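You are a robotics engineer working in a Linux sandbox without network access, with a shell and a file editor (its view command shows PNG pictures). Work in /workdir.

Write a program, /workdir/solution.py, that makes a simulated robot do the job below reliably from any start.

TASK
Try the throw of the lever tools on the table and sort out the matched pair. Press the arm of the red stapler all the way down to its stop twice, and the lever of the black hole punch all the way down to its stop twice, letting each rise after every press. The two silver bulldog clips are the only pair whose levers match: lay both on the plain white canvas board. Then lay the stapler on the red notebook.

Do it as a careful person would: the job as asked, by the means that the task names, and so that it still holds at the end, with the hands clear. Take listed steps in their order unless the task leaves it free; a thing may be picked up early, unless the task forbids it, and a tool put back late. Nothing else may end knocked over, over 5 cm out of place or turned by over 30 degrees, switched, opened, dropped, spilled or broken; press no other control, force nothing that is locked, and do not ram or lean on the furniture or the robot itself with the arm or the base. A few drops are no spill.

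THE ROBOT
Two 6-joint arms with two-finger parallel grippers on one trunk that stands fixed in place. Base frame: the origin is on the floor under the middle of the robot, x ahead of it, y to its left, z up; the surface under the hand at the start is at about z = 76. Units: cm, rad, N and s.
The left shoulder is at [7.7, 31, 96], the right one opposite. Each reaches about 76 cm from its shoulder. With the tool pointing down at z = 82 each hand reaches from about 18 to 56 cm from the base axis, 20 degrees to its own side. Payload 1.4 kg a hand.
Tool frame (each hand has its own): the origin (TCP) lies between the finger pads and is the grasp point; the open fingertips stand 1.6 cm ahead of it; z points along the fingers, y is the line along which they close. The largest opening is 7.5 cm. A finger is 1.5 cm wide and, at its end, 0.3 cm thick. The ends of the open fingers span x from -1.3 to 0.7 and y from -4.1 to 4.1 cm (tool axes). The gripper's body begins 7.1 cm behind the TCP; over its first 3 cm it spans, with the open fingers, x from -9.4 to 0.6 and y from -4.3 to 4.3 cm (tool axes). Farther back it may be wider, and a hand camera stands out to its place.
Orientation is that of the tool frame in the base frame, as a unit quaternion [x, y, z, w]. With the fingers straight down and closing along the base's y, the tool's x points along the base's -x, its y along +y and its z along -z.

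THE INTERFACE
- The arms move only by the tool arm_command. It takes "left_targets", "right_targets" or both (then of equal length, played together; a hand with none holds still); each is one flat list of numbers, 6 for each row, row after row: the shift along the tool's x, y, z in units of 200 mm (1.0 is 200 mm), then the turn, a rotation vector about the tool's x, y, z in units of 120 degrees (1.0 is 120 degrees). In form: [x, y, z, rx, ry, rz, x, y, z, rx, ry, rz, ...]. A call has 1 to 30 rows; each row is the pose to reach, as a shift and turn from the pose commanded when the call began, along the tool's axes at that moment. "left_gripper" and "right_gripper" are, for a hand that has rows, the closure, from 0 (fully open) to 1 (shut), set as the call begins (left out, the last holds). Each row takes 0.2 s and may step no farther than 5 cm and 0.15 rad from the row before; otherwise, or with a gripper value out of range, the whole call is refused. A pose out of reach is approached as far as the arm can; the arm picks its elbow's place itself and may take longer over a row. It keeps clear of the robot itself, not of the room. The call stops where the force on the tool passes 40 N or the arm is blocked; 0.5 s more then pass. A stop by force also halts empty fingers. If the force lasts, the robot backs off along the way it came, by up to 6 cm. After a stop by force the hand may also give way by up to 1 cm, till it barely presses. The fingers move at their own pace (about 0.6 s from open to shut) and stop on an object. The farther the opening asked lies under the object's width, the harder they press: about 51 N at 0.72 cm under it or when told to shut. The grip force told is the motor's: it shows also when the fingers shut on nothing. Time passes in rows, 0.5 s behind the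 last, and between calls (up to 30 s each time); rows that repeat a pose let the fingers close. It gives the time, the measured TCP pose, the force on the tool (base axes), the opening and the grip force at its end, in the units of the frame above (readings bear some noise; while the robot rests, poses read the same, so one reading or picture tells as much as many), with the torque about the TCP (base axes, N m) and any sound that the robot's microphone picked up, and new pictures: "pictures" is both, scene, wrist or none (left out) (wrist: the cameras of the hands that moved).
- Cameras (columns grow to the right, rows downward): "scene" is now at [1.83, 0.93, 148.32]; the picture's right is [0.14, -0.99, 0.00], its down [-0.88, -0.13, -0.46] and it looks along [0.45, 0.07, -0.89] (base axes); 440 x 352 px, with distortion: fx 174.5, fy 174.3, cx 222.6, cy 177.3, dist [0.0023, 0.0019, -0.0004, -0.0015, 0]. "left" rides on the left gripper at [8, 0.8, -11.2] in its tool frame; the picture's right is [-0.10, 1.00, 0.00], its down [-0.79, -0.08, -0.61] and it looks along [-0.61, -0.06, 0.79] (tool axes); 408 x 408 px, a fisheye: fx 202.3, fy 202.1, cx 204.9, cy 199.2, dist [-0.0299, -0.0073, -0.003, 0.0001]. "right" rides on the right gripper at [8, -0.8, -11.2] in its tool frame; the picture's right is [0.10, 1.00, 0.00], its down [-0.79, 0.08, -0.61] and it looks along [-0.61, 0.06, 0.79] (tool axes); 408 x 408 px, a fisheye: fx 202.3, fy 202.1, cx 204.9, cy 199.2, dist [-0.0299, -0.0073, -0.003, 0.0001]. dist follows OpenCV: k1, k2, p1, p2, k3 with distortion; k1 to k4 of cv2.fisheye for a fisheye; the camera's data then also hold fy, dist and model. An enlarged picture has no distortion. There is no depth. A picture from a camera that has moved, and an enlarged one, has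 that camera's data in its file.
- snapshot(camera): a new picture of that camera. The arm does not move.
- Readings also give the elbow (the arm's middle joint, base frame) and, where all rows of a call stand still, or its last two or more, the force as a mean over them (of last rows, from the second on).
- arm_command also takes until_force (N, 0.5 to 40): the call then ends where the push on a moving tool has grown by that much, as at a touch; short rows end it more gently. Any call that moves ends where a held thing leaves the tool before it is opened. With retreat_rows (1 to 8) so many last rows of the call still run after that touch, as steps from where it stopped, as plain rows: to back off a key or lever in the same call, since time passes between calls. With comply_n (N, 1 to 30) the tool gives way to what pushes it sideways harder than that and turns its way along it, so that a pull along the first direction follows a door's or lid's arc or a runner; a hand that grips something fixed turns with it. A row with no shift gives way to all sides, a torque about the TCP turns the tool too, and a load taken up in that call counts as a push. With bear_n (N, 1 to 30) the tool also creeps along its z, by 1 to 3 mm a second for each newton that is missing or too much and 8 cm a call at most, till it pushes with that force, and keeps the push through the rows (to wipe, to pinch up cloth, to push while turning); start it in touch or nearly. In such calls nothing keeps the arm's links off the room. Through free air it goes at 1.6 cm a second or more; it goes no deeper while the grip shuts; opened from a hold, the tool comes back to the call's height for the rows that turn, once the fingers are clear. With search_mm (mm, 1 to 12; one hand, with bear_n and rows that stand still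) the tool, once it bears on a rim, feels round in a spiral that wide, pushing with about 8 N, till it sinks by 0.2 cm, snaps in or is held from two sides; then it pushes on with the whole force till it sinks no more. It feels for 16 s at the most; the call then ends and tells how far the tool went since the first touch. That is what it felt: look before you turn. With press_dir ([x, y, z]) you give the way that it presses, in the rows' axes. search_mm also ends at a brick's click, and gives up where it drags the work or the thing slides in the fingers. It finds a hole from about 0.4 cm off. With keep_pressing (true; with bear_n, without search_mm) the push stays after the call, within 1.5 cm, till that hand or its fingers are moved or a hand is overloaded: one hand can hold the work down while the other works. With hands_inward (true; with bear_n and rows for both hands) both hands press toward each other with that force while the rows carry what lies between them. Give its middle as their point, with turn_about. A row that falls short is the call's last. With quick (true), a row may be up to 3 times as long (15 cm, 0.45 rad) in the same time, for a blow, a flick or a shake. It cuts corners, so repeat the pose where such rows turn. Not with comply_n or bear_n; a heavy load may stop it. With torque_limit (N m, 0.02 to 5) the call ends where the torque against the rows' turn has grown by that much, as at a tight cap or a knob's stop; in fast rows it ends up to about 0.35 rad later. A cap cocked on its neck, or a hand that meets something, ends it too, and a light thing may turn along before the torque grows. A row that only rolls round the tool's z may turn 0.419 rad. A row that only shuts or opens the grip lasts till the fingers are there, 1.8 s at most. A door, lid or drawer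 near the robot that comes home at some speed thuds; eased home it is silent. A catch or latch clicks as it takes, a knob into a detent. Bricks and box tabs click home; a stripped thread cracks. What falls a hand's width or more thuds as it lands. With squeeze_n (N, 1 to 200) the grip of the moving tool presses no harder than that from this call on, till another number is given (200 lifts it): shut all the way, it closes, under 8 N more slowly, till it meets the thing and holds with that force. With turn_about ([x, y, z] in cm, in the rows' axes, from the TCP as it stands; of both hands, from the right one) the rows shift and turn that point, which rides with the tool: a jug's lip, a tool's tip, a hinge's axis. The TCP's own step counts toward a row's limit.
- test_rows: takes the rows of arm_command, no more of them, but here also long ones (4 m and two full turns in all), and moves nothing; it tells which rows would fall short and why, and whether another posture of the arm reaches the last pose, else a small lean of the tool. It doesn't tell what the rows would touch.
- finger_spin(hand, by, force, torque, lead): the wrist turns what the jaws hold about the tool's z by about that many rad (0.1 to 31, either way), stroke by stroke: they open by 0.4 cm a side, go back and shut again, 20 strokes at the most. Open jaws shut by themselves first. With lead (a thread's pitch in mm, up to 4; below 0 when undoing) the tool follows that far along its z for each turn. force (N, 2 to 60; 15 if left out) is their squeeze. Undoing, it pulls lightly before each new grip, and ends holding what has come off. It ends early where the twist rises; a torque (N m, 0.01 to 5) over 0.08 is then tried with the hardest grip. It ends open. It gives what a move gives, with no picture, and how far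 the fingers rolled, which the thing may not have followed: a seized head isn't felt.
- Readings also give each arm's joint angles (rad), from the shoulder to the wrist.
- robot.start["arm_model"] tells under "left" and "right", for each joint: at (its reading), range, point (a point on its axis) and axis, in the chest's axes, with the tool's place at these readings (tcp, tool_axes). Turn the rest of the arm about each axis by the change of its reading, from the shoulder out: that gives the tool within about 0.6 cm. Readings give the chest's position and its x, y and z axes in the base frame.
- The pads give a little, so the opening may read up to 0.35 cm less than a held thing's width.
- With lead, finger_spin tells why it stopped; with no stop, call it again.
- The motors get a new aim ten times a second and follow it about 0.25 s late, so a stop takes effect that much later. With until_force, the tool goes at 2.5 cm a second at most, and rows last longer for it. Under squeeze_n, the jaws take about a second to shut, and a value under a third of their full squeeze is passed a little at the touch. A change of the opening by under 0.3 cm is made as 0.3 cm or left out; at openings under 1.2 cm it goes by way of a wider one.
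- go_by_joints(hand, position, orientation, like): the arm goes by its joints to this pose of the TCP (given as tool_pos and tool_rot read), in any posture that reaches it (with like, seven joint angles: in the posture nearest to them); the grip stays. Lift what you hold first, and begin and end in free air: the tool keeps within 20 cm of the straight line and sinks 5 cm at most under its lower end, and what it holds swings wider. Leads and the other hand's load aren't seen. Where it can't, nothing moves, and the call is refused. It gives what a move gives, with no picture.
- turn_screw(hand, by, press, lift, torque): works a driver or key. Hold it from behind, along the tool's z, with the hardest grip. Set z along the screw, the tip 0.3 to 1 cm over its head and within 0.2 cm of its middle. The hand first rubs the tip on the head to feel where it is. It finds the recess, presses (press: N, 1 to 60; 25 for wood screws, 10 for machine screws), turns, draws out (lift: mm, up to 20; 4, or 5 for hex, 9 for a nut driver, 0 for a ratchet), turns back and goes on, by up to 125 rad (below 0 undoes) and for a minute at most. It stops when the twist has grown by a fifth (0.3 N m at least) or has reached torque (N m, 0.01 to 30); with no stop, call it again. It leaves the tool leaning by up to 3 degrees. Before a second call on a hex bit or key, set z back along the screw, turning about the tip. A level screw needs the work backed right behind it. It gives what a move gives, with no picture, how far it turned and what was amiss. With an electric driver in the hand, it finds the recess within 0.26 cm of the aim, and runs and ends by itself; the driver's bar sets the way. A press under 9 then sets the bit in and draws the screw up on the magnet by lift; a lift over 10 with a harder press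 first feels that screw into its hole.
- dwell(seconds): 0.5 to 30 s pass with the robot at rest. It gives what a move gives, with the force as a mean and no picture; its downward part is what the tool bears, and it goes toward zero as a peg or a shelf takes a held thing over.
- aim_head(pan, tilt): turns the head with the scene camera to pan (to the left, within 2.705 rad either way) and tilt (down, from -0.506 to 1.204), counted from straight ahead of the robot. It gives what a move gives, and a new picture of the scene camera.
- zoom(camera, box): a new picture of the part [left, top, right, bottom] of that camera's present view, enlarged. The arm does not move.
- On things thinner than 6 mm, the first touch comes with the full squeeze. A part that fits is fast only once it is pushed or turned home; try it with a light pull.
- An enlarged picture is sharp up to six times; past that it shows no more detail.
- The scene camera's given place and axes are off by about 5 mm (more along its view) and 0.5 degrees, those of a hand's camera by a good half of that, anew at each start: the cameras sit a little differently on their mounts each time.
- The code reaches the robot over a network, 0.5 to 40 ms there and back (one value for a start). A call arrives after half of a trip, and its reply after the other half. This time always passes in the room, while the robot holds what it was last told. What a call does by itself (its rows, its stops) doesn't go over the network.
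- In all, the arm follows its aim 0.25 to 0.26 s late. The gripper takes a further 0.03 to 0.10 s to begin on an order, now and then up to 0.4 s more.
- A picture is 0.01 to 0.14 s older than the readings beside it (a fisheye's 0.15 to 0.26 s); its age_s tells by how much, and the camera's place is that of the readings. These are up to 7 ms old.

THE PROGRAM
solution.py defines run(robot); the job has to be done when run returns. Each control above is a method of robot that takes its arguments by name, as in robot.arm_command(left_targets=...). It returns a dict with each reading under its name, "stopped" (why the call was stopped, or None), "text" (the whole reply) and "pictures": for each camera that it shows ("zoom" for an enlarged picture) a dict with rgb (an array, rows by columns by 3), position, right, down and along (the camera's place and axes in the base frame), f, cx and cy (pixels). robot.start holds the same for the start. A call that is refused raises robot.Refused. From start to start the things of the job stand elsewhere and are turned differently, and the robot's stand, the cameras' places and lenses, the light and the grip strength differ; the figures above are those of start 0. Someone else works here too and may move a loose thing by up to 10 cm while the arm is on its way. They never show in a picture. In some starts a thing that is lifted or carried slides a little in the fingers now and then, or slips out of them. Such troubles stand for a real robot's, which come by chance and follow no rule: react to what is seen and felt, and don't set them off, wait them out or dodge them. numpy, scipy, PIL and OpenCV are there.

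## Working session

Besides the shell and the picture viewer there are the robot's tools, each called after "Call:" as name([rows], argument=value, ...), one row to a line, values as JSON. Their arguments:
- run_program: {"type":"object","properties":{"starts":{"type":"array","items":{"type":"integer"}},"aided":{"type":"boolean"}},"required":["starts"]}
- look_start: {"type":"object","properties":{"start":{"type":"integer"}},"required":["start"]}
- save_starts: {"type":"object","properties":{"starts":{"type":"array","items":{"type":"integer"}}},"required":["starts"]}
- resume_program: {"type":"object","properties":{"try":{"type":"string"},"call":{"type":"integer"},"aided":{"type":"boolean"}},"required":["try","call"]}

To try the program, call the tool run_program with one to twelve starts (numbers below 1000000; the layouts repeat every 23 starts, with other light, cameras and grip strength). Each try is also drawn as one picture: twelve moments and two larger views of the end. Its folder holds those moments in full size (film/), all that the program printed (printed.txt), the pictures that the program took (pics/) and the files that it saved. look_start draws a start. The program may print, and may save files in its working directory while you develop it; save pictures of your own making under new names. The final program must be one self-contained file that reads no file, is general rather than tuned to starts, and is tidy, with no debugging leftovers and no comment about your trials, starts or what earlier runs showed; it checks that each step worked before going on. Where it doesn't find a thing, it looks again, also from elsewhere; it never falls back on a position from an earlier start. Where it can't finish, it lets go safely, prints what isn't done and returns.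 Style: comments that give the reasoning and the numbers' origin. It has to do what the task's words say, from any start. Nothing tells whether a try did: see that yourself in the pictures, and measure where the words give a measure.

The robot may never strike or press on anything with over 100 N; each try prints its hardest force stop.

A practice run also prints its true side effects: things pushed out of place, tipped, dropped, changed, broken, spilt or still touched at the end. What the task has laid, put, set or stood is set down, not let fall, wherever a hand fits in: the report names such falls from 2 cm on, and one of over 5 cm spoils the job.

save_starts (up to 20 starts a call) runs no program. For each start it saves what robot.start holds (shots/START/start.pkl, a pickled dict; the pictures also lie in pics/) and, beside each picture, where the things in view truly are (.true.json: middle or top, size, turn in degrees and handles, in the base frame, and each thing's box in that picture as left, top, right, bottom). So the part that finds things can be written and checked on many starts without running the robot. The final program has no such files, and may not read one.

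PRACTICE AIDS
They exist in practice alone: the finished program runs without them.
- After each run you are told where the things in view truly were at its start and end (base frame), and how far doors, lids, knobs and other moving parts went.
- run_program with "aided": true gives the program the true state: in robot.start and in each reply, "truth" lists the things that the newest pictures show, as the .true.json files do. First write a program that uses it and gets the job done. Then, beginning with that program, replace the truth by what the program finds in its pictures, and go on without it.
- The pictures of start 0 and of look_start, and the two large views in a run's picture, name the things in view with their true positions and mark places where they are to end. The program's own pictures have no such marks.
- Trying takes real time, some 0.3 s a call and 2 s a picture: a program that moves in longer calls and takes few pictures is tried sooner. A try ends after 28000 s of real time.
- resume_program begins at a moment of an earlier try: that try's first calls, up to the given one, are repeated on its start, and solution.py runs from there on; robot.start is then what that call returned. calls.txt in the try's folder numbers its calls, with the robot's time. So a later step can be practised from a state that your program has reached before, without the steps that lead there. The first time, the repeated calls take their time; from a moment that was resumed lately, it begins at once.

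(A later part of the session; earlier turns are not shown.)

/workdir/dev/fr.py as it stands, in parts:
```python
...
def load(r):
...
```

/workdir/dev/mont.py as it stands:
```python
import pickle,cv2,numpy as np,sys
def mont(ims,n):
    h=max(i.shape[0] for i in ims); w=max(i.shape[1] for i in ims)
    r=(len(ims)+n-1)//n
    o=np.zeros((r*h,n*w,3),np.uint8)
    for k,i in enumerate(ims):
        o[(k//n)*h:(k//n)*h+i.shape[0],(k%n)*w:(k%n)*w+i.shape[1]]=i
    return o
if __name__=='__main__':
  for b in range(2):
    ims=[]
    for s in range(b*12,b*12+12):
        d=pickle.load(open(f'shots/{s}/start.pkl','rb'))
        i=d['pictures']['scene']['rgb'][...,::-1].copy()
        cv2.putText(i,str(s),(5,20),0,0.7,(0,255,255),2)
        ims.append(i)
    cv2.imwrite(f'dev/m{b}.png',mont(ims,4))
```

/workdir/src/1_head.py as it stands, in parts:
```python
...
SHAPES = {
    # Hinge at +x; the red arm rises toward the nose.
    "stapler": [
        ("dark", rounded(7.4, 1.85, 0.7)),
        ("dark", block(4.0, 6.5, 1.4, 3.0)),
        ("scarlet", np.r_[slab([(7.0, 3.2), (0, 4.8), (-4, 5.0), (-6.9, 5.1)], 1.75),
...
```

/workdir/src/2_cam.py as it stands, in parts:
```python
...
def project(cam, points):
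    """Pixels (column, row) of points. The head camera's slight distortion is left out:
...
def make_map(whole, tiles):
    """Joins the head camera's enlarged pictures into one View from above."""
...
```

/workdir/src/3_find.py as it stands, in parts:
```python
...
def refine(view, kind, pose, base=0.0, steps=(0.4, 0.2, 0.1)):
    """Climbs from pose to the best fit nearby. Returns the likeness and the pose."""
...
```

```bash
cd /workdir; cat src/5_plan.py
```

```text
# ---------------------------------------------------------------- planning

# The hand travels with its lowest point 3 cm over the tallest thing, the punch.
TRAVEL = TABLE + 12.5
# From this far over a grasp or a lever, the hand camera checks the thing a last time.
HOVER = 4.5
# The tool's point that goes to a lever: the middle of the shut fingertips.
FINGERTIP = np.array([-0.3, 0, 1.6])

# Where a lever is pressed (the thing's own x), its height there at rest and at its stop
# (9 and 16 degrees about hinges 11 and 6.5 cm away), and the push to be reached. The
# springs alone take 6 and 14 N.
LEVERS = {"stapler": (-4.8, 5.65, 3.95, 14.0), "hole punch": (-3.4, 7.1, 4.9, 23.0)}

# How things are held. point: on the thing; depth: how far behind the fingertips that sits;
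# width: of the thing there; flips: the hand's turns against the thing; shifts: along the thing.
# heights: to carry it at. The lowest clears the board or notebook even if the thing slides down
# in the fingers; one that slips out shouldn't fall more than 5 cm.
HOLDS = [
    # A clip by its two ends, which leaves its lever alone.
    dict(kind="clip", point=(0.8, 0, 1.1), depth=0.6, width=5.1, flips=(0, np.pi), shifts=(0, 0.8, -0.6),
         tilts=(0, -0.2, 0.15, 0.3, 0.45, 0.6), heights=(2.2, 3.2, 4.5, 7.0, 9.5)),
    # Where there is no room for that, from lip to barrel beside the handles. The sloping jaw
    # is a wedge, so this grip only serves to slide the clip over the table to a better place.
    *(dict(kind="clip", point=(0.75, 1.6 * side, 1.0), depth=0.6, width=2.4, flips=(side * np.pi / 2,),
           shifts=(0,), tilts=(0, -0.2, 0.3, 0.6), heights=(0,)) for side in (1, -1)),
    # The stapler by the sides of its arm: so the camera has room when the hand tilts to reach far.
    dict(kind="stapler", point=(0.5, 0, 4.0), depth=1.6, width=3.6, flips=(0, np.pi), shifts=(0, -1.5, 1.5, -3, 3),
         tilts=(0, 0.3, 0.5, 0.62, 0.72, 0.8, 0.87), heights=(4.0, 4.6, 7.0, 9.5)),
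]
# The squeeze for sliding a clip: many times its weight, but too little to flick it away.
GENTLE_SQUEEZE = 5
# To let go, the fingers open by this much.
RELEASE = 1.6
# Fingers that are closer than this hold nothing.
EMPTY = 0.4


class Obstacles:
    """The distance to the nearest thing on the table, on a grid of half a cm."""

    def __init__(self, table, things, without=None):
        heights = np.zeros(MAP_SIZE, np.float32)
        known = np.zeros(MAP_SIZE, bool)
        for kind, poses in things.items():
            for pose in poses:
                base = 0.0 if kind in TARGETS else support(things, pose)
                known |= cover(table, kind, pose, base)
                for _, corners in SHAPES[kind] if pose is not without and kind != "board" else ():
                    part = np.zeros(MAP_SIZE, np.float32)
                    paint(part, project(table.cam, placed(corners * (1, 1, 0), pose)), base + corners[:, 2].max())
                    heights = np.maximum(heights, part)
        # Any other sizeable red or dark patch may be a paint tube or the like, 3 cm high.
        other = (np.maximum(table.colour["red"], table.colour["dark"]) > 0.5) & shrink(table.seen, 6) & ~grow(known, 6)
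        self.things = self.distances(heights)
        self.clutter = self.distances(3.0 * grow(shrink(other, 6), 6))

    @staticmethod
    def distances(heights):
        filled = heights[::3, ::3, None] > np.arange(0.25, 14, 0.5)
        if not filled.any():
            return np.full(filled.shape, 20.0)
        return ndimage.distance_transform_edt(~filled, 0.5) - 0.25

    def clearance(self, points):
        """The least distance of points (..., n, 3) from anything. Clutter is only a guess, so
        it never counts as a certain collision."""
        cell = np.rint(np.stack([MAP_X[1] - points[..., 0], MAP_Y[1] - points[..., 1],
                                 points[..., 2] - TABLE - 0.25], -1) * 2).astype(int)
        cell = tuple(np.moveaxis(np.clip(cell, 0, np.array(self.things.shape) - 1), -1, 0))
        return np.minimum(self.things[cell], np.maximum(self.clutter[cell], 0.6)).min(-1)

    def room(self, pose, points):
        """The clearance of the hand at these poses; its camera has to clear the table too."""
        camera = carried(HAND_CAMERA, pose)[..., 2].min(-1) - TABLE
        return np.minimum(self.clearance(carried(points, pose)), camera)


def strain(margin):
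    """The cost of a joint margin: none from 0.3 rad on, forbidding under 0.04."""
    return np.where(margin < 0.04, np.inf, 4 * ramp(margin, 0.3, 0.04) ** 2)


def crowding(room):
    """The cost of a clearance: none from 2 cm on, forbidding under 0.3."""
    return np.where(room < 0.3, np.inf, 6 * ramp(room, 2.0, 0.3) ** 2)


def approach(pose):
    """The way down to a pose: at travel height, and at the hover."""
    hover = raised(pose, HOVER, 0.4)
    return raised(hover, np.maximum(TRAVEL - hover[..., 2], 0.5), 0.4), hover


def hand_pose(arm, point, pad, yaw, tilt):
    """The poses at which the tool's point pad is at point."""
    pose = np.stack(np.broadcast_arrays(*np.moveaxis(point, -1, 0), yaw, tilt), -1).astype(float)
    pose[..., :3] -= tool_axes(pose) @ np.asarray(pad, float)
    return arm.unwound(pose)


def reach_cost(arm, pose, hand):
    return strain(np.min([arm.margin(p, hand) for p in (pose, *approach(pose))], 0))


def press_pose(arm, kind, thing, turned, tilt):
    """The shut fingertips just touching the lever; tilted, they touch with their rear corner."""
    x, height = LEVERS[kind][:2]
    return hand_pose(arm, placed((x, 0, height), thing) + np.multiply.outer(np.sin(tilt), UP),
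                     FINGERTIP, thing[2] + turned, tilt)


def wariness(failures, arm, turned, tilt):
    """The cost of ways (the arm, the hand's turn against the thing, its tilt) that are like
    ones that have failed."""
    return sum(0.4 + (np.cos(turned - old_turned) > 0.9) * (0.6 + 1.5 * (np.abs(tilt - old_tilt) < 0.1))
               for old_arm, old_turned, old_tilt in failures if old_arm is arm)


def plan_press(arms, kind, thing, obstacles, failures):
    """Returns the arm, and the hand's turn against the thing and its tilt."""
    turned, tilt = np.mgrid[0:2 * np.pi:np.pi / 12, 0:0.7:0.13].reshape(2, -1)
    options = []
    for arm in arms:
        pose = press_pose(arm, kind, thing, turned, tilt)
        # Upright is best; so is the fingertips' 2 cm edge lying across the lever.
        cost = (reach_cost(arm, pose, hand_points(0)) + crowding(obstacles.room(raised(pose, -2.5), hand_points(0)))
                + 5 * tilt + 0.7 * np.abs(np.cos(turned)) + wariness(failures, arm, turned, tilt)
                + 0.02 * np.hypot(*(thing - arm.root)[:2]))
        options += zip(cost, [arm] * len(cost), turned, tilt)
    for cost, arm, turned, tilt in sorted(options, key=lambda option: option[0])[:60]:
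        pose = press_pose(arm, kind, thing, turned, tilt)
        # At the stop the command lies up to 7 cm under the point of first touch.
        if np.isfinite(cost) and arm.reaches(0, *approach(pose), raised(pose, -7)):
            return arm, turned, tilt
    raise Setback(f"no hand reaches the {kind}")


class Grasp:
    """One way to hold a thing: with which arm, which way round, where and how tilted."""

    def __init__(self, arm, hold, flip, shift, tilt):
        self.arm, self.flip, self.tilt = arm, flip, tilt
        self.kind, self.width, self.heights = hold["kind"], hold["width"], hold["heights"]
        self.slides = max(self.heights) == 0
        self.cost = 2 * self.slides + 2 * tilt ** 2 + (0.5 if self.kind == "stapler" else 1.2) * abs(shift)
        self.pad = FINGERTIP - hold["depth"] * UP
        # Closer to its hinge, the stapler's arm is lower.
        self.point = np.array(hold["point"]) + shift * np.array([1, 0, -0.12])
        if self.kind == "clip":
            # Tilted, the fingertips' lower corner is to come no lower, or it would drag the board.
            self.point[2] = hold["point"][2] + hold["depth"] * (np.cos(tilt) - 1) + abs(np.sin(tilt))
        pose = self.pose(np.zeros(3), 0.0)
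        self.parts = [(corners + TABLE * UP - pose[:3]) @ tool_axes(pose) for _, corners in SHAPES[self.kind]]
        # The corners of the parts, and points between them, stand for the thing in collisions.
        self.points = np.concatenate([share * part + (1 - share) * np.roll(part, 2, 0)
                                      for part in self.parts for share in (1, 0.67, 0.33)])

    def pose(self, thing, base):
        """The hand's poses for a thing at poses (..., 3) on a surface base over the table."""
        point = spin(self.point, thing[..., 2]) + np.stack(np.broadcast_arrays(
            thing[..., 0], thing[..., 1], TABLE + base), -1)
        return hand_pose(self.arm, point, self.pad, thing[..., 2] + self.flip, self.tilt)

    def pick_cost(self, pose, obstacles):
        """The cost of taking the thing at these poses of the hand, and the opening to come with.
        Wide open, the fingers forgive most; where room is scarce they come narrower."""
        openings = np.minimum(self.width + np.array([3.9 if self.kind == "stapler" else 2.4, 1.6, 1.0]), 7.5)
        descent = np.linspace(pose, approach(pose)[1], 4)
        costs = np.array([extra + reach_cost(self.arm, pose, hand) + crowding(obstacles.room(descent, hand).min(0))
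                          for extra, hand in zip((0, 0.7, 2), map(hand_points, openings))])
        return self.cost + costs.min(0), openings[costs.argmin(0)]

    def best_berths(self, spots, costs, base, obstacles):
        """The cheapest few places among spots to set the thing down, as (cost, spot)."""
        ends, hand = self.pose(spots, base), hand_points(self.width + RELEASE)
        # The bare geometry sorts out most poses; only the best of the rest get the full check.
        angles = self.arm.solve(ends[:, :3], tool_axes(ends))[0]
        rough = costs + strain(np.minimum(angles - JOINT_LOW, JOINT_HIGH - angles).min(-1) + 0.05)
        few = np.argsort(rough)[:np.isfinite(rough).sum()]
        # The thing's own clearance is taken above the notebook that it is laid on.
        crowded = crowding(obstacles.clearance(carried(self.points, ends[few]) + 2 * UP * (base > 1)))
        order = np.argsort(rough[few] + crowded)[:150]
        few = few[order]
        total = costs[few] + crowded[order] + reach_cost(self.arm, ends[few], hand) + crowding(
            obstacles.room(ends[few], hand))
        return [(total[i], spots[few[i]]) for i in np.argsort(total)[:12:2] if np.isfinite(total[i])]


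def all_grasps(arms, kind):
    return [Grasp(arm, hold, flip, shift, tilt) for hold in HOLDS if hold["kind"] == kind for arm in arms
            for flip in hold["flips"] for shift in hold["shifts"] for tilt in hold["tilts"]]


def footprint(kind, pose):
    return spin(FOOTPRINTS[kind], pose[..., None, 2]) + pose[..., None, :2]


def lies_on(kind, pose, target, target_pose):
    """A clip has to be wholly on the board; the stapler may jut out a little at one end."""
    return inset(footprint(kind, pose), target, target_pose).min() > {"clip": -0.1, "stapler": -2.8}[kind]


def berths(kind, target, target_pose, other):
    """Poses for a thing on its target, and their costs. other: a clip that is yet to come."""
    (half_x, half_y), _ = TARGETS[target]
    local = np.mgrid[-half_x + 2:half_x - 1.9, -half_y + 2:half_y - 1.9:0.8, 0:2 * np.pi:np.pi / 12].reshape(3, -1).T
    poses = spin(local, target_pose[2]) + target_pose
    inside = inset(footprint(kind, poses), target, target_pose).min(-1)
    cost = 1.5 * (2 - np.minimum(inside, 2)) + 3 * np.maximum(0.5 - inside, 0) + 0.05 * np.hypot(*local.T[:2])
    cost[inside < {"clip": 0.5, "stapler": -2.0}[kind]] = np.inf
    if other is not None:
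        # The first clip keeps to one half of the board, best the one far from the second.
        lengthwise = footprint(kind, local)[..., 1] * np.sign(local[:, 1:2])
        cost += np.where(lengthwise.min(-1) < 0.9, 20, 0) - 0.15 * np.hypot(*(poses - other).T[:2])
    return poses[np.isfinite(cost)], cost[np.isfinite(cost)] - cost.min()


def among(things, spot):
    """Between the things of the job the table is bare; farther out there is clutter, or no table."""
    hull = cv2.convexHull(np.array([pose[:2] for poses in things.values() for pose in poses], np.float32))
    return cv2.pointPolygonTest(hull, tuple(spot[:2]), True) > -3


def plan_route(grasp, start, end, obstacles, things):
    """The cheapest level way between two hand poses: low, so that a thing that slips doesn't
    fall far, and round what is in the way. Returns the cost and the poses to pass."""
    hand = hand_points(grasp.width)
    points = np.r_[hand, grasp.points]
    across = spin(np.r_[(end - start)[:2], 0], np.pi / 2)
    across = np.r_[across / (np.linalg.norm(across) + 1e-6), 0, 0]
    level = grasp.pose(np.zeros(3), 0.0)[2]
    best = np.inf, None
    for height in grasp.heights:
        first, last = raised(start, level + height - start[2]), raised(end, level + height - end[2])
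        for detour in (0, 4, -4, 8, -8, 13, -13):
            cost = 0.3 * height + 4 * (height > 5) + 0.1 * abs(detour)
            middle = grasp.arm.unwound((first + last) / 2 + detour * across)
            if cost >= best[0] or (detour and not among(things, middle)):
                continue
            path = np.r_[np.linspace(first, middle, 16), np.linspace(middle, last, 16)]
            # A thing that is slid would push the board along.
            if grasp.slides and inset(carried(grasp.points, path)[..., :2], "board", things["board"][0]).max() > -0.7:
                continue
            cost += strain(grasp.arm.margin(path, hand).min()) + crowding(obstacles.room(path, points).min())
            if cost < best[0]:
                best = cost, (first, middle, last)
    return best


def plan_transfer(grasps, thing, spots, costs, base, obstacles, things, failures):
    """The best way to bring a thing to one of spots, on a surface of height base. Returns its
    cost and (grasp, opening, spot, route), which is None if there is no way."""
    options, floor = [], support(things, thing)
    for grasp in grasps:
        start = grasp.pose(thing, floor)
        cost, opening = grasp.pick_cost(start, obstacles)
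        if np.isfinite(cost):
            cost += wariness(failures, grasp.arm, grasp.flip, grasp.tilt)
            # Little turning is preferred, and a slide is kept short and straight.
            way = grasp.pose(spots, base) - start
            effort = 0.15 * np.abs(way[:, 3]) + grasp.slides * (0.2 * np.hypot(*way.T[:2]) + 1.5 * np.abs(way[:, 3]))
            options += [(cost + extra, grasp, opening, spot)
                        for extra, spot in grasp.best_berths(spots, costs + effort, base, obstacles)]
    plans = []
    for cost, grasp, opening, spot in sorted(options, key=lambda option: option[0])[:60]:
        if len(plans) < 8 or cost < min(plan[0] for plan in plans):
            extra, route = plan_route(grasp, grasp.pose(thing, floor), grasp.pose(spot, base), obstacles, things)
            if route:
                plans.append((cost + extra, (grasp, opening, spot, route)))
    for cost, (grasp, opening, spot, route) in sorted(plans, key=lambda plan: plan[0]):
        start, end = grasp.pose(thing, floor), grasp.pose(spot, base)
        if grasp.arm.reaches(opening, *approach(start), start, *route, raised(end, -0.5), *approach(end)[::-1]):
            DEBUG("plan", grasp.kind, cost, grasp.arm.name, grasp.width, grasp.flip, grasp.point, grasp.tilt, opening, spot.round(2), np.round(route, 1).tolist())
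            return cost, (grasp, opening, spot, route)
    return np.inf, None


def stopovers(grasps, spots, costs, base, obstacles, things):
    """Poses on the bare table where a thing can be put down and taken anew, by the other hand
    or at another tilt, and the cost of going on from each to one of spots."""
    kind = grasps[0].kind
    places = [place for place in np.mgrid[26:60:2.5, -25:26:2.5].reshape(2, -1).T if among(things, place)]
    poses = np.array([(*place, yaw) for place in places for yaw in np.arange(0, 2 * np.pi, np.pi / 6)])
    # Points all over the thing's underside have to keep 1.5 cm from everything.
    underside = np.concatenate([share * footprint(kind, poses) + (1 - share) * poses[:, None, :2]
                                for share in (1, 0.67, 0.33)], 1)
    free = obstacles.clearance(np.insert(underside, 2, TABLE + 0.3, -1)) > 1.5
    free &= (inset(underside, "board", things["board"][0]) < -1.5).all(-1)
    poses, onward = poses[free], np.full(free.sum(), np.inf)
    finishes = [(grasp.cost + cost, cost, grasp) for grasp in grasps
                for cost, _ in grasp.best_berths(spots, costs, base, obstacles)[:1]]
    for _, cost, grasp in sorted(finishes, key=lambda finish: finish[0])[:8]:
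        onward = np.minimum(onward, cost + grasp.pick_cost(grasp.pose(poses, 0.0), obstacles)[0])
    return poses[np.isfinite(onward)], onward[np.isfinite(onward)]


def plan_laying(arms, kind, thing, target, other, obstacles, things, failures):
    """The next move toward laying a thing on its target: (grasp, opening, spot, route)."""
    grasps, base = all_grasps(arms, kind), TARGETS[target][1]
    lifting = [grasp for grasp in grasps if not grasp.slides]
    spots, costs = berths(kind, target, things[target][0], other)
    cost, plan = plan_transfer(lifting, thing, spots, costs, base, obstacles, things, failures)
    # A second pick is worth it only if the direct way is impossible or very tight.
    if cost > 10:
        halfway = stopovers(lifting, spots, costs, base, obstacles, things)
        relay_cost, relay = plan_transfer(grasps, thing, *halfway, 0.0, obstacles, things, failures)
        if relay_cost + 4 < cost:
            plan = relay
    if plan is None:
        raise Setback(f"no hand can bring the {kind} to the {target}")
    return plan
```

```bash
cd /workdir; cat src/6_job.py | head -330
```

```text
# ---------------------------------------------------------------- the job

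# The upward force at which a thing counts as set down. Going down, friction alone reads up
# to 3.5 N; the stapler's weight takes 2.5 N off that. It takes 15 N to work it by this grip.
TOUCH = {"clip": 4.5, "stapler": 2.5}


class Job:
    def __init__(self, robot):
        self.robot = robot
        self.hands = [Hand(name, robot) for name in ("left", "right")]
        self.table, self.things = None, {}
        self.presses = {"stapler": 0, "hole punch": 0}
        self.laid = {"clip": 0, "stapler": 0}
        # The ways in which each kind of thing has been taken on without success.
        self.failures = {kind: [] for kind in SHAPES}
        # The places at which a close look has not borne out the map.
        self.doubted = []

    # -- looking

    def withdraw(self, hand):
        """Up from the things, then aside, out of the head camera's way."""
        aside = np.array([24, 43 * hand.side, TABLE + 21, 0.4 * hand.side, 0.15])
        if np.abs(hand.aim - aside).max() < 2.5:
            return
        if hand.aim[2] < TRAVEL - 0.5:
            self.try_moves(hand, raised(hand.aim, TRAVEL - hand.aim[2], 0.4), pace=2)
        self.try_moves(hand, aside, rest=1, opening=7.5)
        hand.resync()

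    @staticmethod
    def try_moves(hand, pose, **options):
        """A move that may fall short at a joint's end; it is then taken up from there."""
        for _ in range(3):
            with suppress(Setback):
                return hand.move(pose, **options)

    def survey(self, pan=0.0, tilt=1.0):
        """Maps the table with the head camera and finds the things on it."""
        for hand in self.hands:
            self.withdraw(hand)
        whole = self.robot.aim_head(pan=pan, tilt=tilt)["pictures"]["scene"]
        tiles, size = [], whole["rgb"].shape[1::-1]
        for xs in ((MAP_X[0] + 2, 52), (47, MAP_X[1])):
            for ys in ((MAP_Y[0] + 2, 3), (-3, MAP_Y[1] - 2)):
                corners = np.clip(project(whole, [(x, y, TABLE) for x in xs for y in ys]), 0, size)
                box = np.r_[np.floor(corners.min(0)), np.ceil(corners.max(0))].astype(int)
                tiles.append(self.robot.zoom(camera="scene", box=box.tolist())["pictures"]["zoom"])
        self.table = make_map(whole, tiles)
        self.things = find_things(self.table, self.things)
        DEBUG("things", {k: np.round(v, 2).tolist() for k, v in self.things.items()})
        DEBUG_VIEW(self.table, [(k, p, 0 if k in TARGETS else support(self.things, p)) for k, v in self.things.items() for p in v])

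    def look_from_above(self, hand, y=12.0, yaw=0.0):
        hand.move(np.array([36, y * hand.side, TABLE + 16, yaw * hand.side, 0.1]), rest=2, opening=7.5, picture=True)
        return hand.look(self.table)

    def find(self, *kinds):
        """Surveys the table; what is missing is sought again with the hands' cameras."""
        def missing():
            return [kind for kind in kinds if len(self.things[kind]) < (2 if kind == "clip" else 1)]

        self.survey()
        for hand in self.hands:
            if not hand.sightings:
                self.look_from_above(hand)
                self.withdraw(hand)
        if missing():
            self.survey(pan=0.25, tilt=0.9)
        for hand, y, yaw in [(hand, *place) for place in ((22, 0.0), (8, -0.9)) for hand in self.hands]:
            if not missing():
                return
            found = find_things(self.look_from_above(hand, y, yaw).top_down(), {})
            self.withdraw(hand)
            for kind in missing():
                new = [pose for pose in found[kind]
                       if all(np.hypot(*(pose - old)[:2]) > 3 for old in self.things[kind])]
                self.things[kind] = (self.things[kind] + new)[:2 if kind == "clip" else 1]
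        if missing():
            raise Setback("can't find the " + " or the ".join(missing()))

    def confirm(self, view, kind, pose, base):
        """The thing's pose from close by. Raises if it is no longer where it was seen."""
        likeness, seen = refine(view, kind, pose, base)
        DEBUG("confirm", kind, round(likeness, 2), (seen - pose).round(2))
        DEBUG_VIEW(view, [(kind, pose, base), (kind, seen, base)])
        # The fingers and what they hold hide much of the board or notebook, and a tilted hand
        # sees things at a flat angle; both make the fit less sure.
        least = FOUND / 2 if kind in TARGETS else FOUND - 0.13
        leeway = {"notebook": 2.8, "stapler": 1.6}.get(kind, 1.2)
        if likeness > least and np.hypot(*(seen - pose)[:2]) < leeway and abs(seen[2] - pose[2]) < 0.2:
            return seen
        # If two new maps have shown the thing in the same place, it is the close view that misleads.
        if sum(np.hypot(*(pose - old)[:2]) < 0.6 for old in self.doubted) >= 2:
            return pose
        self.doubted.append(pose)
        raise Setback(f"the {kind} is not where it was")

    def come_over(self, hand, pose, opening, kind, thing):
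        """Brings the hand to the hover over pose, and returns the thing's pose seen from there."""
        high, hover = approach(pose)
        hand.move(high, opening=opening)
        hand.move(hover, pace=1.5, rest=2, picture=True)
        return self.confirm(hand.look(self.table), kind, thing, support(self.things, thing))

    # -- pressing

    def press_twice(self, kind):
        thing = self.things[kind][0]
        obstacles = Obstacles(self.table, self.things, without=thing)
        hand, turned, tilt = plan_press(self.hands, kind, thing, obstacles, self.failures[kind])
        DEBUG("press plan", hand.name, turned, tilt)
        self.failures[kind].append((hand, turned, tilt))
        base = support(self.things, thing)
        while self.presses[kind] < 2:
            pose = raised(press_pose(hand, kind, thing, turned, tilt), base)
            thing = self.come_over(hand, pose, 0, kind, thing)
            self.press(hand, kind, raised(press_pose(hand, kind, thing, turned, tilt), base))
        self.failures[kind].clear()

    def press(self, hand, kind, touch):
        """One stroke down to the stop and up again. The arm is a spring of about 4 N/cm, so
        the command goes on, a cm at a time, until more force brings no more travel."""
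        _, top, bottom, firm = LEVERS[kind]
        ready = raised(touch, 1.2)
        hand.move(ready, pace=1.0, rest=1)
        hand.settle(ready)
        stroke, home = [], False
        try:
            for depth in np.arange(1.0, 15.0):
                hand.move(raised(touch, -depth), pace=0.6, rest=2)
                offset, force = hand.position() - touch[:3], hand.push()
                stroke.append((force, -offset[2]))
                if -offset[2] > top - bottom + 1.2 or np.hypot(*offset[:2]) > 2.0:
                    raise Setback(f"the fingers missed the {kind}'s lever")
                # A thud under the fingers is the lever on its stop, whatever comes after.
                home |= force > 5 and "thud" in str(hand.reply.get("heard"))
                # At the stop, 4 N more move the hand by under 0.25 cm; on the spring alone
                # they move it by 0.7 cm or more.
                lighter = [travel for push, travel in stroke if push < force - 4]
                if force > firm and lighter and stroke[-1][1] - lighter[-1] < 0.35:
                    DEBUG("stroke", np.round(stroke, 2).tolist())
                    home |= stroke[-1][1] > top - bottom - 1.0
                    break
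                if force > 33:
                    break
            if not home:
                raise Setback(f"the {kind}'s lever didn't reach its stop")
        finally:
            self.presses[kind] += int(home)
            # Slowly up and off the lever, which rises under the fingers.
            hand.move(raised(touch, 2.0), pace=1.2, rest=2)

    # -- carrying

    def transfer(self, kind, thing, target, other=None):
        """Brings a thing to its target, or to a place from which it can be brought there."""
        obstacles = Obstacles(self.table, self.things, without=thing)
        grasp, opening, spot, route = plan_laying(self.hands, kind, thing, target, other, obstacles,
                                                  self.things, self.failures[kind])
        hand, floor, base = grasp.arm, support(self.things, thing), support(self.things, spot)
        self.failures[kind].append((hand, grasp.flip, grasp.tilt))
        seen = self.come_over(hand, grasp.pose(thing, floor), opening, kind, thing)
        start = grasp.pose(seen, floor)
        self.pick(grasp, start, opening)
        if grasp.slides:
            try:
                hand.move(*route[1:], pace=1.0, rest=1)
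            finally:
                self.let_go(grasp)
        else:
            self.carry(grasp, start, route, target if base else None)
            self.set_down(grasp, grasp.pose(spot, base))
        self.failures[kind].clear()
        self.things[kind] = [spot if pose is thing else pose for pose in self.things[kind]]

    def carry(self, grasp, start, route, target):
        """Lifts the thing and takes it along the route; checks that it is still held, and
        that the target is still beneath it."""
        hand = grasp.arm
        lifted, middle, over = raised(start, route[0][2] - start[2]), *route[1:]
        try:
            hand.move(lifted, pace=1.0, rest=1)
            hand.settle(lifted, 0.4)
            hand.move(middle, over, pace=1.8, rest=2, picture=True)
            if hand.opening() < EMPTY:
                raise Setback(f"the {grasp.kind} has slipped out")
            view = hand.look(self.table, grasp.parts)
            if target:
                self.confirm(view, target, self.things[target][0], 0.0)
            hand.move(over, rest=1)
            hand.settle(over, 0.3)
        except Setback:
            self.put_back(grasp, start, lifted, middle, over)
            raise

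    def pick(self, grasp, pose, opening):
        hand = grasp.arm
        # The last correction sideways is made before the fingers are beside the thing.
        near = raised(pose, 2.2, 0.4)
        hand.move(near, pace=1.0, rest=1)
        hand.settle(near, 0.25)
        hand.move(pose, pace=0.7, rest=1)
        hand.settle(pose, 0.3)
        hand.grip(0, GENTLE_SQUEEZE if grasp.slides else FULL_SQUEEZE)
        DEBUG("gripped", hand.opening())
        # A clip that is taken by its barrel alone is 0.7 cm narrower, and holds as well.
        if not -0.9 < hand.opening() - grasp.width < (1.0 if grasp.slides else 0.5):
            hand.grip(opening)
            raise Setback(f"the fingers didn't get the {grasp.kind} squarely")

    def put_back(self, grasp, start, lifted, middle, over):
        """The way just come is known to be free; the thing goes back until all is seen anew."""
        hand = grasp.arm
        if hand.opening() > EMPTY and np.hypot(*(hand.aim - over)[:2]) < np.hypot(*(middle - over)[:2]):
            self.try_moves(hand, middle, pace=1.8)
        if hand.opening() > EMPTY:
            self.try_moves(hand, lifted, pace=1.8, rest=1)
        if hand.opening() > EMPTY:
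            self.set_down(grasp, start)
        else:
            # A thin wire might still be between the fingers; it mustn't be taken up high.
            hand.grip(RELEASE)

    def set_down(self, grasp, pose):
        """The thing may have slid down in the fingers, so the hand goes down by feel. Should
        the arm stop on the way, that is a touch too."""
        hand = grasp.arm
        with suppress(Setback):
            for height in np.arange(hand.aim[2] - pose[2] - 0.5, -3.0, -0.5):
                hand.move(raised(pose, height), pace=0.6, rest=2)
                if hand.push() > TOUCH[grasp.kind] or hand.position()[2] < pose[2] - 0.3:
                    break
        self.let_go(grasp)

    @staticmethod
    def let_go(grasp):
        hand = grasp.arm
        hand.grip(grasp.width + RELEASE)
        hand.resync()
        hand.move(raised(hand.aim, HOVER, 0.4), pace=1.0)

    # -- the order of the steps

    def next_step(self):
        """Looks, and does the first step that is still open. Returns False if there is none."""
        for kind, count in self.presses.items():
            if count < 2:
                self.find(*self.presses)
                self.press_twice(kind)
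                return True
        self.find(*SHAPES)
        board, notebook, stapler = (self.things[kind][0] for kind in ("board", "notebook", "stapler"))
        loose = [clip for clip in self.things["clip"] if not lies_on("clip", clip, "board", board)]
        self.laid = {"clip": 2 - len(loose), "stapler": int(lies_on("stapler", stapler, "notebook", notebook))}
        if loose:
            # The nearer clip first, which frees the way for the other; after two failures, the other.
            loose.sort(key=lambda clip: np.hypot(*(clip - board)[:2]), reverse=len(self.failures["clip"]) % 4 > 1)
            self.transfer("clip", loose[0], "board", *loose[1:])
        elif not self.laid["stapler"]:
            self.transfer("stapler", stapler, "notebook")
        else:
            return False
        return True

    def undone(self):
        return ([f"the {kind} was pressed {count} of 2 times" for kind, count in self.presses.items() if count < 2]
                + [f"{self.laid['clip']} of 2 clips seen on the board"] * (self.laid["clip"] < 2)
                + ["the stapler was not seen on the notebook"] * (not self.laid["stapler"]))


def run(robot):
    job = Job(robot)
    # The job takes five steps and a last look, or a few more where a thing is taken anew.
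    # The rest is for steps that have to be repeated.
    for _ in range(18):
        try:
            if not job.next_step():
                print("Done: both levers pressed twice, both clips on the board, the stapler on the notebook.")
                return
        except (Setback, robot.Refused) as trouble:
            print("Setback:", trouble)
            DEBUG("SETBACK", trouble)
    for hand in job.hands:
        job.withdraw(hand)
    print("Not done:", "; ".join(job.undone()))
```

```bash
cd /workdir; cat src/6_job.py | tail -n +331; cat dev/dbg.py; cat dev/build.sh
```

```text
# ---- development harness
import pickle as _pk, time as _tm, traceback as _tb
_LOG = []
def DEBUG(*a):
    with open('log.txt', 'a') as f: print(len(_LOG), *a, file=f)
def DEBUG_VIEW(V, items):
    im = (np.clip(V.colours * [180, 140, 100], 0, 255) * (.55 + .45 * V.seen[..., None])).astype(np.uint8)[..., ::-1].copy()
    for i, (k, p, b) in enumerate(items):
        cv2.drawContours(im, cv2.findContours(cover(V, k, p, b).astype(np.uint8), 0, 2)[0], -1, (255, 0, 0) if len(items) == 2 and i == 0 else (0, 255, 0), 1)
    if len(items) == 2: _pk.dump((dict(V.cam, rgb=None), V.colours.astype(np.float16), V.seen, items), open('w%03d.pkl' % len(_LOG), 'wb'))
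    cv2.imwrite('v%03d.jpg' % len(_LOG), im)
class _Rec:
    def __init__(s, r): s._r = r; s.start = r.start; s.Refused = r.Refused
    def __getattr__(s, n):
        def f(**k):
            o = getattr(s._r, n)(**k); _LOG.append((n, k, o)); return o
        return f
_run = run
def run(robot):
    np.set_printoptions(suppress=True, linewidth=250)
    try: _run(_Rec(robot))
    finally: _pk.dump((robot.start, _LOG), open('log.pkl', 'wb'))
cd /workdir; cat src/[1-6]_*.py > dev/sol.py; cat dev/sol.py dev/dbg.py > solution.py
```

```bash
cd /workdir; cat dev/t4.py; echo ------; cat /tmp/o.py; echo -----; cat dev/data.py; echo ----; cat dev/s.py; ls dev; ls dev/surv | head -5; nproc; ls shots | wc -l
```

```text
# finder on start pictures (s) or logged surveys (v): lowest true scores and highest false ones
import pickle,sys,glob,os,json
src=''.join(open(f'/workdir/src/{n}.py').read() for n in('1_head','2_cam','3_find'))
L=[]
def DEBUG(*a): L.append(a)
exec(src)
from mont import mont
names={'clip':'bulldog clip','notebook':'spare journal','board':'white canvas board'}
def items(mode):
    if mode=='s':
        for d in sorted(glob.glob('/workdir/shots/*')):
            yield d.split('/')[-1],pickle.load(open(d+'/start.pkl','rb'))['pictures']['scene'],[],json.load(open(d+'/pics/000_scene.true.json'))['things']
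    else:
        seen={}
        for f in sorted(glob.glob('/workdir/dev/surv/*.pkl')): seen.setdefault(f.split('_')[1],[]).append(f)
        for n,fs in seen.items():
            for f in {fs[0],fs[-1]}: yield (f.split('/')[-1][4:-4].replace('start',''),*pickle.load(open(f,'rb')))
G={k:[] for k in SHAPES}; B={k:[] for k in SHAPES}
for name,W,T,tr in items(sys.argv[1]):
    V=make_map(W,T); L.clear(); th=find_things(V,{})
    im=(np.clip(V.colours*[170,130,95],0,255)).astype(np.uint8)[...,::-1].copy()
    for k in th:
        ts=[t for t in tr if t['name']==names.get(k,k)]
        for t in ts:
            def ok(p):
                e=wrap(p[2]-np.radians(t['yaw']+90*(k=='hole punch'))); e=wrap(2*e)/2 if k in TARGETS else e
                return np.hypot(*(p[:2]-t['centre'][:2]))<2.6 and abs(e)<.25
            l=max([l for _,kk,l,p in L if kk==k and ok(p)],default=0)
            x,y=project(V.cam,t['centre']); z=2 if k=='clip' else 1
            c=cv2.resize(cv2.getRectSubPix(im,(150//z,150//z),(x,y)),(150,150)); cv2.putText(c,f'{name} {l:.2f}',(2,14),0,.5,(255,0,0))
            G[k].append((l,name,c))
        if len(ts)==(2 if k=='clip' else 1): B[k]+=[(l,name) for _,kk,l,p in L if kk==k and min(np.hypot(*(p[:2]-t['centre'][:2])) for t in ts)>(4 if k=='clip' else 8)]
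C=[]
for k in G:
    G[k].sort(key=lambda g:g[0]); print(k,len(G[k]),[g[:2] for g in G[k][:6]],'false',sorted(B[k])[::-1][:3]); C+=[g[2] for g in G[k][:10]]
cv2.imwrite('/workdir/pics/x.jpg',mont(C,10))
------
import pickle,sys,glob
src=''.join(open(f'/workdir/src/{n}.py').read() for n in('1_head','2_cam','3_find'))
def DEBUG(*a):
    if a[1] in sys.argv[2:]: print(*a[1:])
exec(src)
W,T,tr=pickle.load(open(sorted(glob.glob(f'/workdir/dev/surv/*{sys.argv[1]}*'))[0],'rb')); V=make_map(W,T); find_things(V,{})
print([(t['centre'],t['yaw']) for t in tr if t['name']=='stapler'])
-----
# gathers head-camera surveys with truth from all logged runs into dev/surv/*.pkl
import pickle,glob,os,numpy as np
os.makedirs('/workdir/dev/surv',exist_ok=True)
for f in sorted(glob.glob('/workdir/runs/*/log.pkl')):
    r=f.split('/')[-2]
    if r<'006' or glob.glob(f'/workdir/dev/surv/{r}_*'): continue
    st,lg=pickle.load(open(f,'rb')); last=None
    if 'truth' not in st: continue
    for i,e in enumerate(lg):
        if e[0]=='aim_head' and i+4<len(lg) and all(x[0]=='zoom' for x in lg[i+1:i+5]):
            W=e[-1]['pictures']['scene']; T=[x[-1]['pictures']['zoom'] for x in lg[i+1:i+5]]
            tr={}
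            for x in lg[i:i+5]:
                for t in x[-1].get('truth',[]): tr[(t['name'],tuple(t['centre']))]=t
            key=sorted((t['name'],tuple(np.round(t['centre'][:2]))) for t in tr.values() if t['name'] in('bulldog clip','stapler','spare journal','white canvas board'))
            if key!=last: pickle.dump((W,T,list(tr.values())),open(f'/workdir/dev/surv/{r}_{i:03d}.pkl','wb'))
            last=key
----
# compact summary of run logs
import sys,re,glob,ast,numpy as np
for d in [x for a in sys.argv[1:] for x in sorted(glob.glob('/workdir/runs/'+a))]:
    o=[];pend=[]
    for l in open(d+'/log.txt'):
        n,k,*r=l.split(' ',2); r=r[0].strip() if r else ''
        if k=='confirm':
            m=re.match(r'(.*?) (-?[\d.]+) \[(.*)\]',r); v=np.array(m[3].split(),float)
            o.append(f'{m[1][:2]}{m[2]}'+(f'({np.hypot(*v[:2]):.1f})' if np.hypot(*v[:2])>.35 else ''))
        elif k=='register' and 'None' in r: o.append('NOREG')
        elif k=='stroke': s=ast.literal_eval(r); o.append(f'P{s[-1][0]:.0f}N/{s[-1][1]:.1f}'+('t' if th else '')); th=0
        elif k=='plan': w=r.split(); o.append(f'\n   {n}:{w[0][:2]} c{float(w[1]):.1f}{w[2][0]}'+('R' if w[3]=='2.4' else '')+' t'+re.search(r'\] (\S+)',r)[1])
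        elif k=='gripped': o.append('w'+r)
        elif k=='SETBACK': o.append(f'[{n}: {r}]')
        elif k=='test_rows' and 'short' in r: o.append('short')
        elif k=='press': th=0
        elif k=='move':
            m=re.search(r' w \S+ (.*)',r)[1]
            if 'thud' in m: th=1
            if not re.match(r'None (thud)? ?\[\]',m): o.append(f'<{n}:{m[:110]}>')
    print(d.split('/')[-1],*o)
a.png
b.png
base.py
build.sh
data.py
dbg.py
draw.py
ed.py
f.py
fr.py
m.py
m0.png
m1.png
mc.py
mont.py
nb.py
nb2.py
o1.txt
o2.txt
p.py
plot.py
pr.py
pr2.py
q.py
q2.py
q3.py
q4.py
regs.pkl
rp.py
s.py
shapes.py
sol.py
surv
t.py
t2.py
t3.py
t4.py
tab.py
views.pkl
views9.pkl
vis.py
006_start18_002.pkl
006_start2_002.pkl
006_start7_002.pkl
007_start23_002.pkl
008_start5_002.pkl
2
100
```

```bash
cd /workdir; export OMP_NUM_THREADS=1; cat > dev/nb3.py <<'E'
import pickle,sys,glob,json
src=''.join(open(f'/workdir/src/{n}.py').read() for n in('1_head','2_cam','3_find'))
def DEBUG(*a): pass
exec(src)
from mont import mont
C=[]
for a in sys.argv[1:]:
    if a[0]=='s':
        d='/workdir/shots/'+a[1:]; W,T,tr=pickle.load(open(d+'/start.pkl','rb'))['pictures']['scene'],[],json.load(open(d+'/pics/000_scene.true.json'))['things']
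    else: W,T,tr=pickle.load(open(sorted(glob.glob(f'/workdir/dev/surv/*start{a}*'))[0],'rb'))
    V=make_map(W,T)
    t=[t for t in tr if t['name']=='spare journal'][0]
    pose=np.r_[t['centre'][:2],np.radians(t['yaw'])]
    x,y=project(V.cam,t['centre'])
    im=(np.clip(V.colours*[170,130,95],0,255)).astype(np.uint8)[...,::-1].copy()
    out=[]
    for n in('red','pink'):
        SHAPES['notebook'][0]=(n,SHAPES['notebook'][0][1])
        l,p=refine(V,'notebook',pose); out.append((n,round(l,2),(p-pose).round(2).tolist()))
    print(a,out)
    for I in (im,cv2.cvtColor((V.colour['red']*255).astype(np.uint8),8),cv2.cvtColor((V.colour['pink']*255).astype(np.uint8),8)):
        C.append(cv2.getRectSubPix(I,(220,220),(x,y)))
cv2.imwrite('/workdir/pics/x.jpg',mont(C,6))
E
cd dev; python nb3.py 64_181 18_134 39_171 45_137 23_002 s55 s207 s208
```

```text
64_181 [('red', 0.63, [-1.1, -0.02, 0.01]), ('pink', 0.51, [-1.21, -0.12, 0.01])]
18_134 [('red', 0.63, [-0.12, -0.29, 0.0]), ('pink', 0.53, [-0.22, -0.29, 0.0])]
39_171 [('red', 0.7, [1.16, 0.6, 0.01]), ('pink', 0.52, [0.26, 0.68, 0.01])]
45_137 [('red', 0.68, [-0.02, 0.51, -0.01]), ('pink', 0.55, [-0.13, 0.58, -0.02])]
23_002 [('red', 0.64, [0.59, 1.05, -0.01]), ('pink', 0.57, [0.39, 1.07, -0.01])]Traceback (most recent call last):
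  File "/workdir/dev/nb3.py", line 9, in <module>
    d='/workdir/shots/'+a[1:]; W,T,tr=pickle.load(open(d+'/start.pkl','rb'))['pictures']['scene'],[],json.load(open(d+'/pics/000_scene.true.json'))['things']
                                                  ~~~~^^^^^^^^^^^^^^^^^^^^^
FileNotFoundError: [Errno 2] No such file or directory: '/workdir/shots/55/start.pkl'
```

View /workdir/pics/x.jpg

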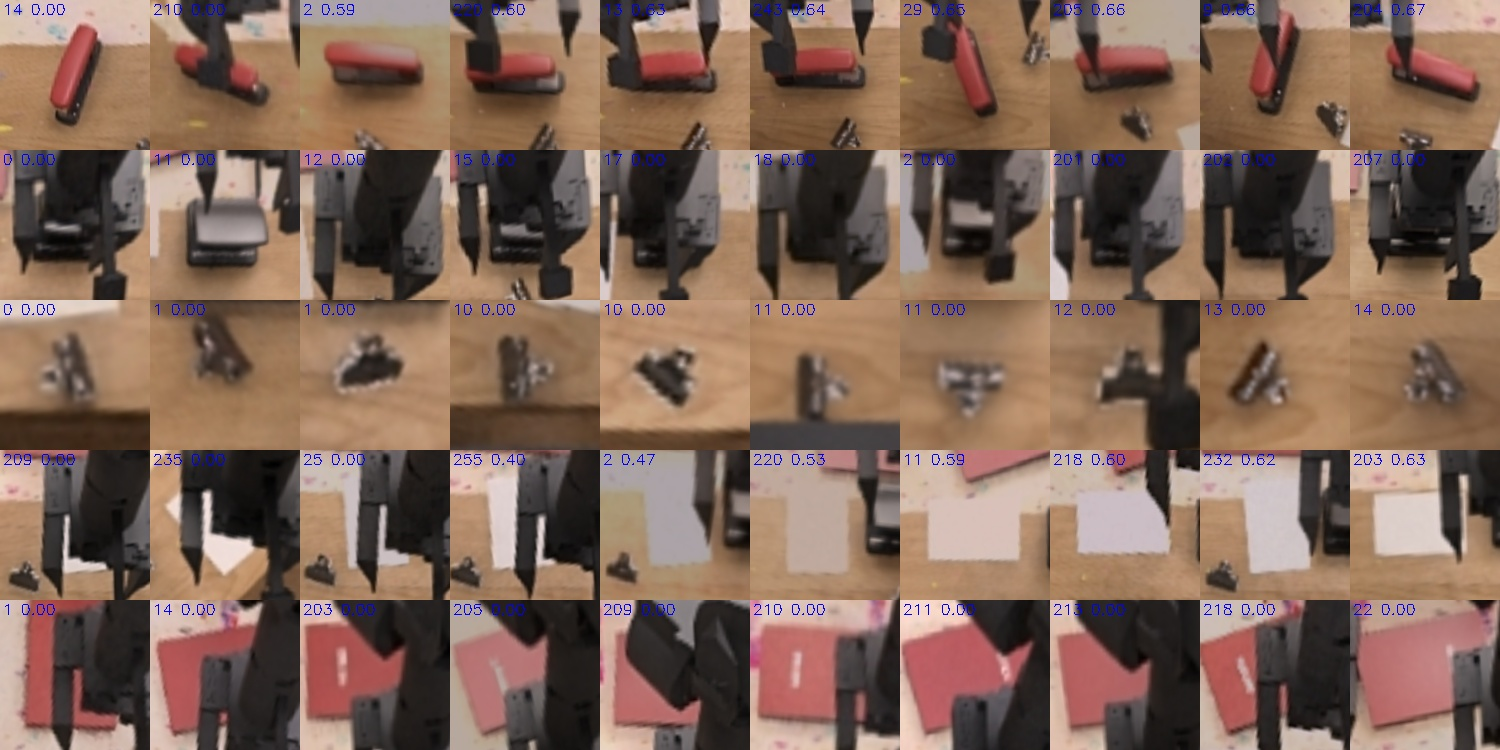

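```bash
cd /workdir/dev; export OMP_NUM_THREADS=1; ls ../runs | tr '\n' ' '; python nb3.py 64_181 18_134 39_171 45_137 23_002 s207 s208 s223
```

```text
002_start1 004_start0 005_start0 006_start18 006_start2 006_start7 007_start23 008_start5 009_start0 010_start1 010_start18 010_start5 011_start1 012_start11 013_start1 013_start11 013_start5 014_start24 014_start32 014_start34 014_start37 014_start38 014_start39 014_start43 014_start45 015_start26 015_start27 015_start32 015_start34 015_start35 015_start39 015_start41 015_start57 016_start34 017_start11 018_start26 018_start57 019_start103 019_start60 019_start61 019_start62 019_start63 019_start64 019_start65 019_start66 019_start67 019_start80 020_start103 020_start65 021_start103 021_start126 021_start149 022_start103 022_start126 022_start172 023_start55 023_start60 023_start83 64_181 [('red', 0.63, [-1.1, -0.02, 0.01]), ('pink', 0.51, [-1.21, -0.12, 0.01])]
18_134 [('red', 0.63, [-0.12, -0.29, 0.0]), ('pink', 0.53, [-0.22, -0.29, 0.0])]
39_171 [('red', 0.7, [1.16, 0.6, 0.01]), ('pink', 0.52, [0.26, 0.68, 0.01])]
45_137 [('red', 0.68, [-0.02, 0.51, -0.01]), ('pink', 0.55, [-0.13, 0.58, -0.02])]
23_002 [('red', 0.64, [0.59, 1.05, -0.01]), ('pink', 0.57, [0.39, 1.07, -0.01])]
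s207 [('red', 0.31, [0.23, 0.28, -0.02]), ('pink', 0.49, [0.13, 0.39, -0.02])]
s208 [('red', 0.42, [-0.11, -0.3, -0.01]), ('pink', 0.5, [-0.02, -0.5, 0.01])]
s223 [('red', 0.31, [1.81, 0.07, 0.0]), ('pink', 0.37, [1.82, 0.17, -0.01])]
```

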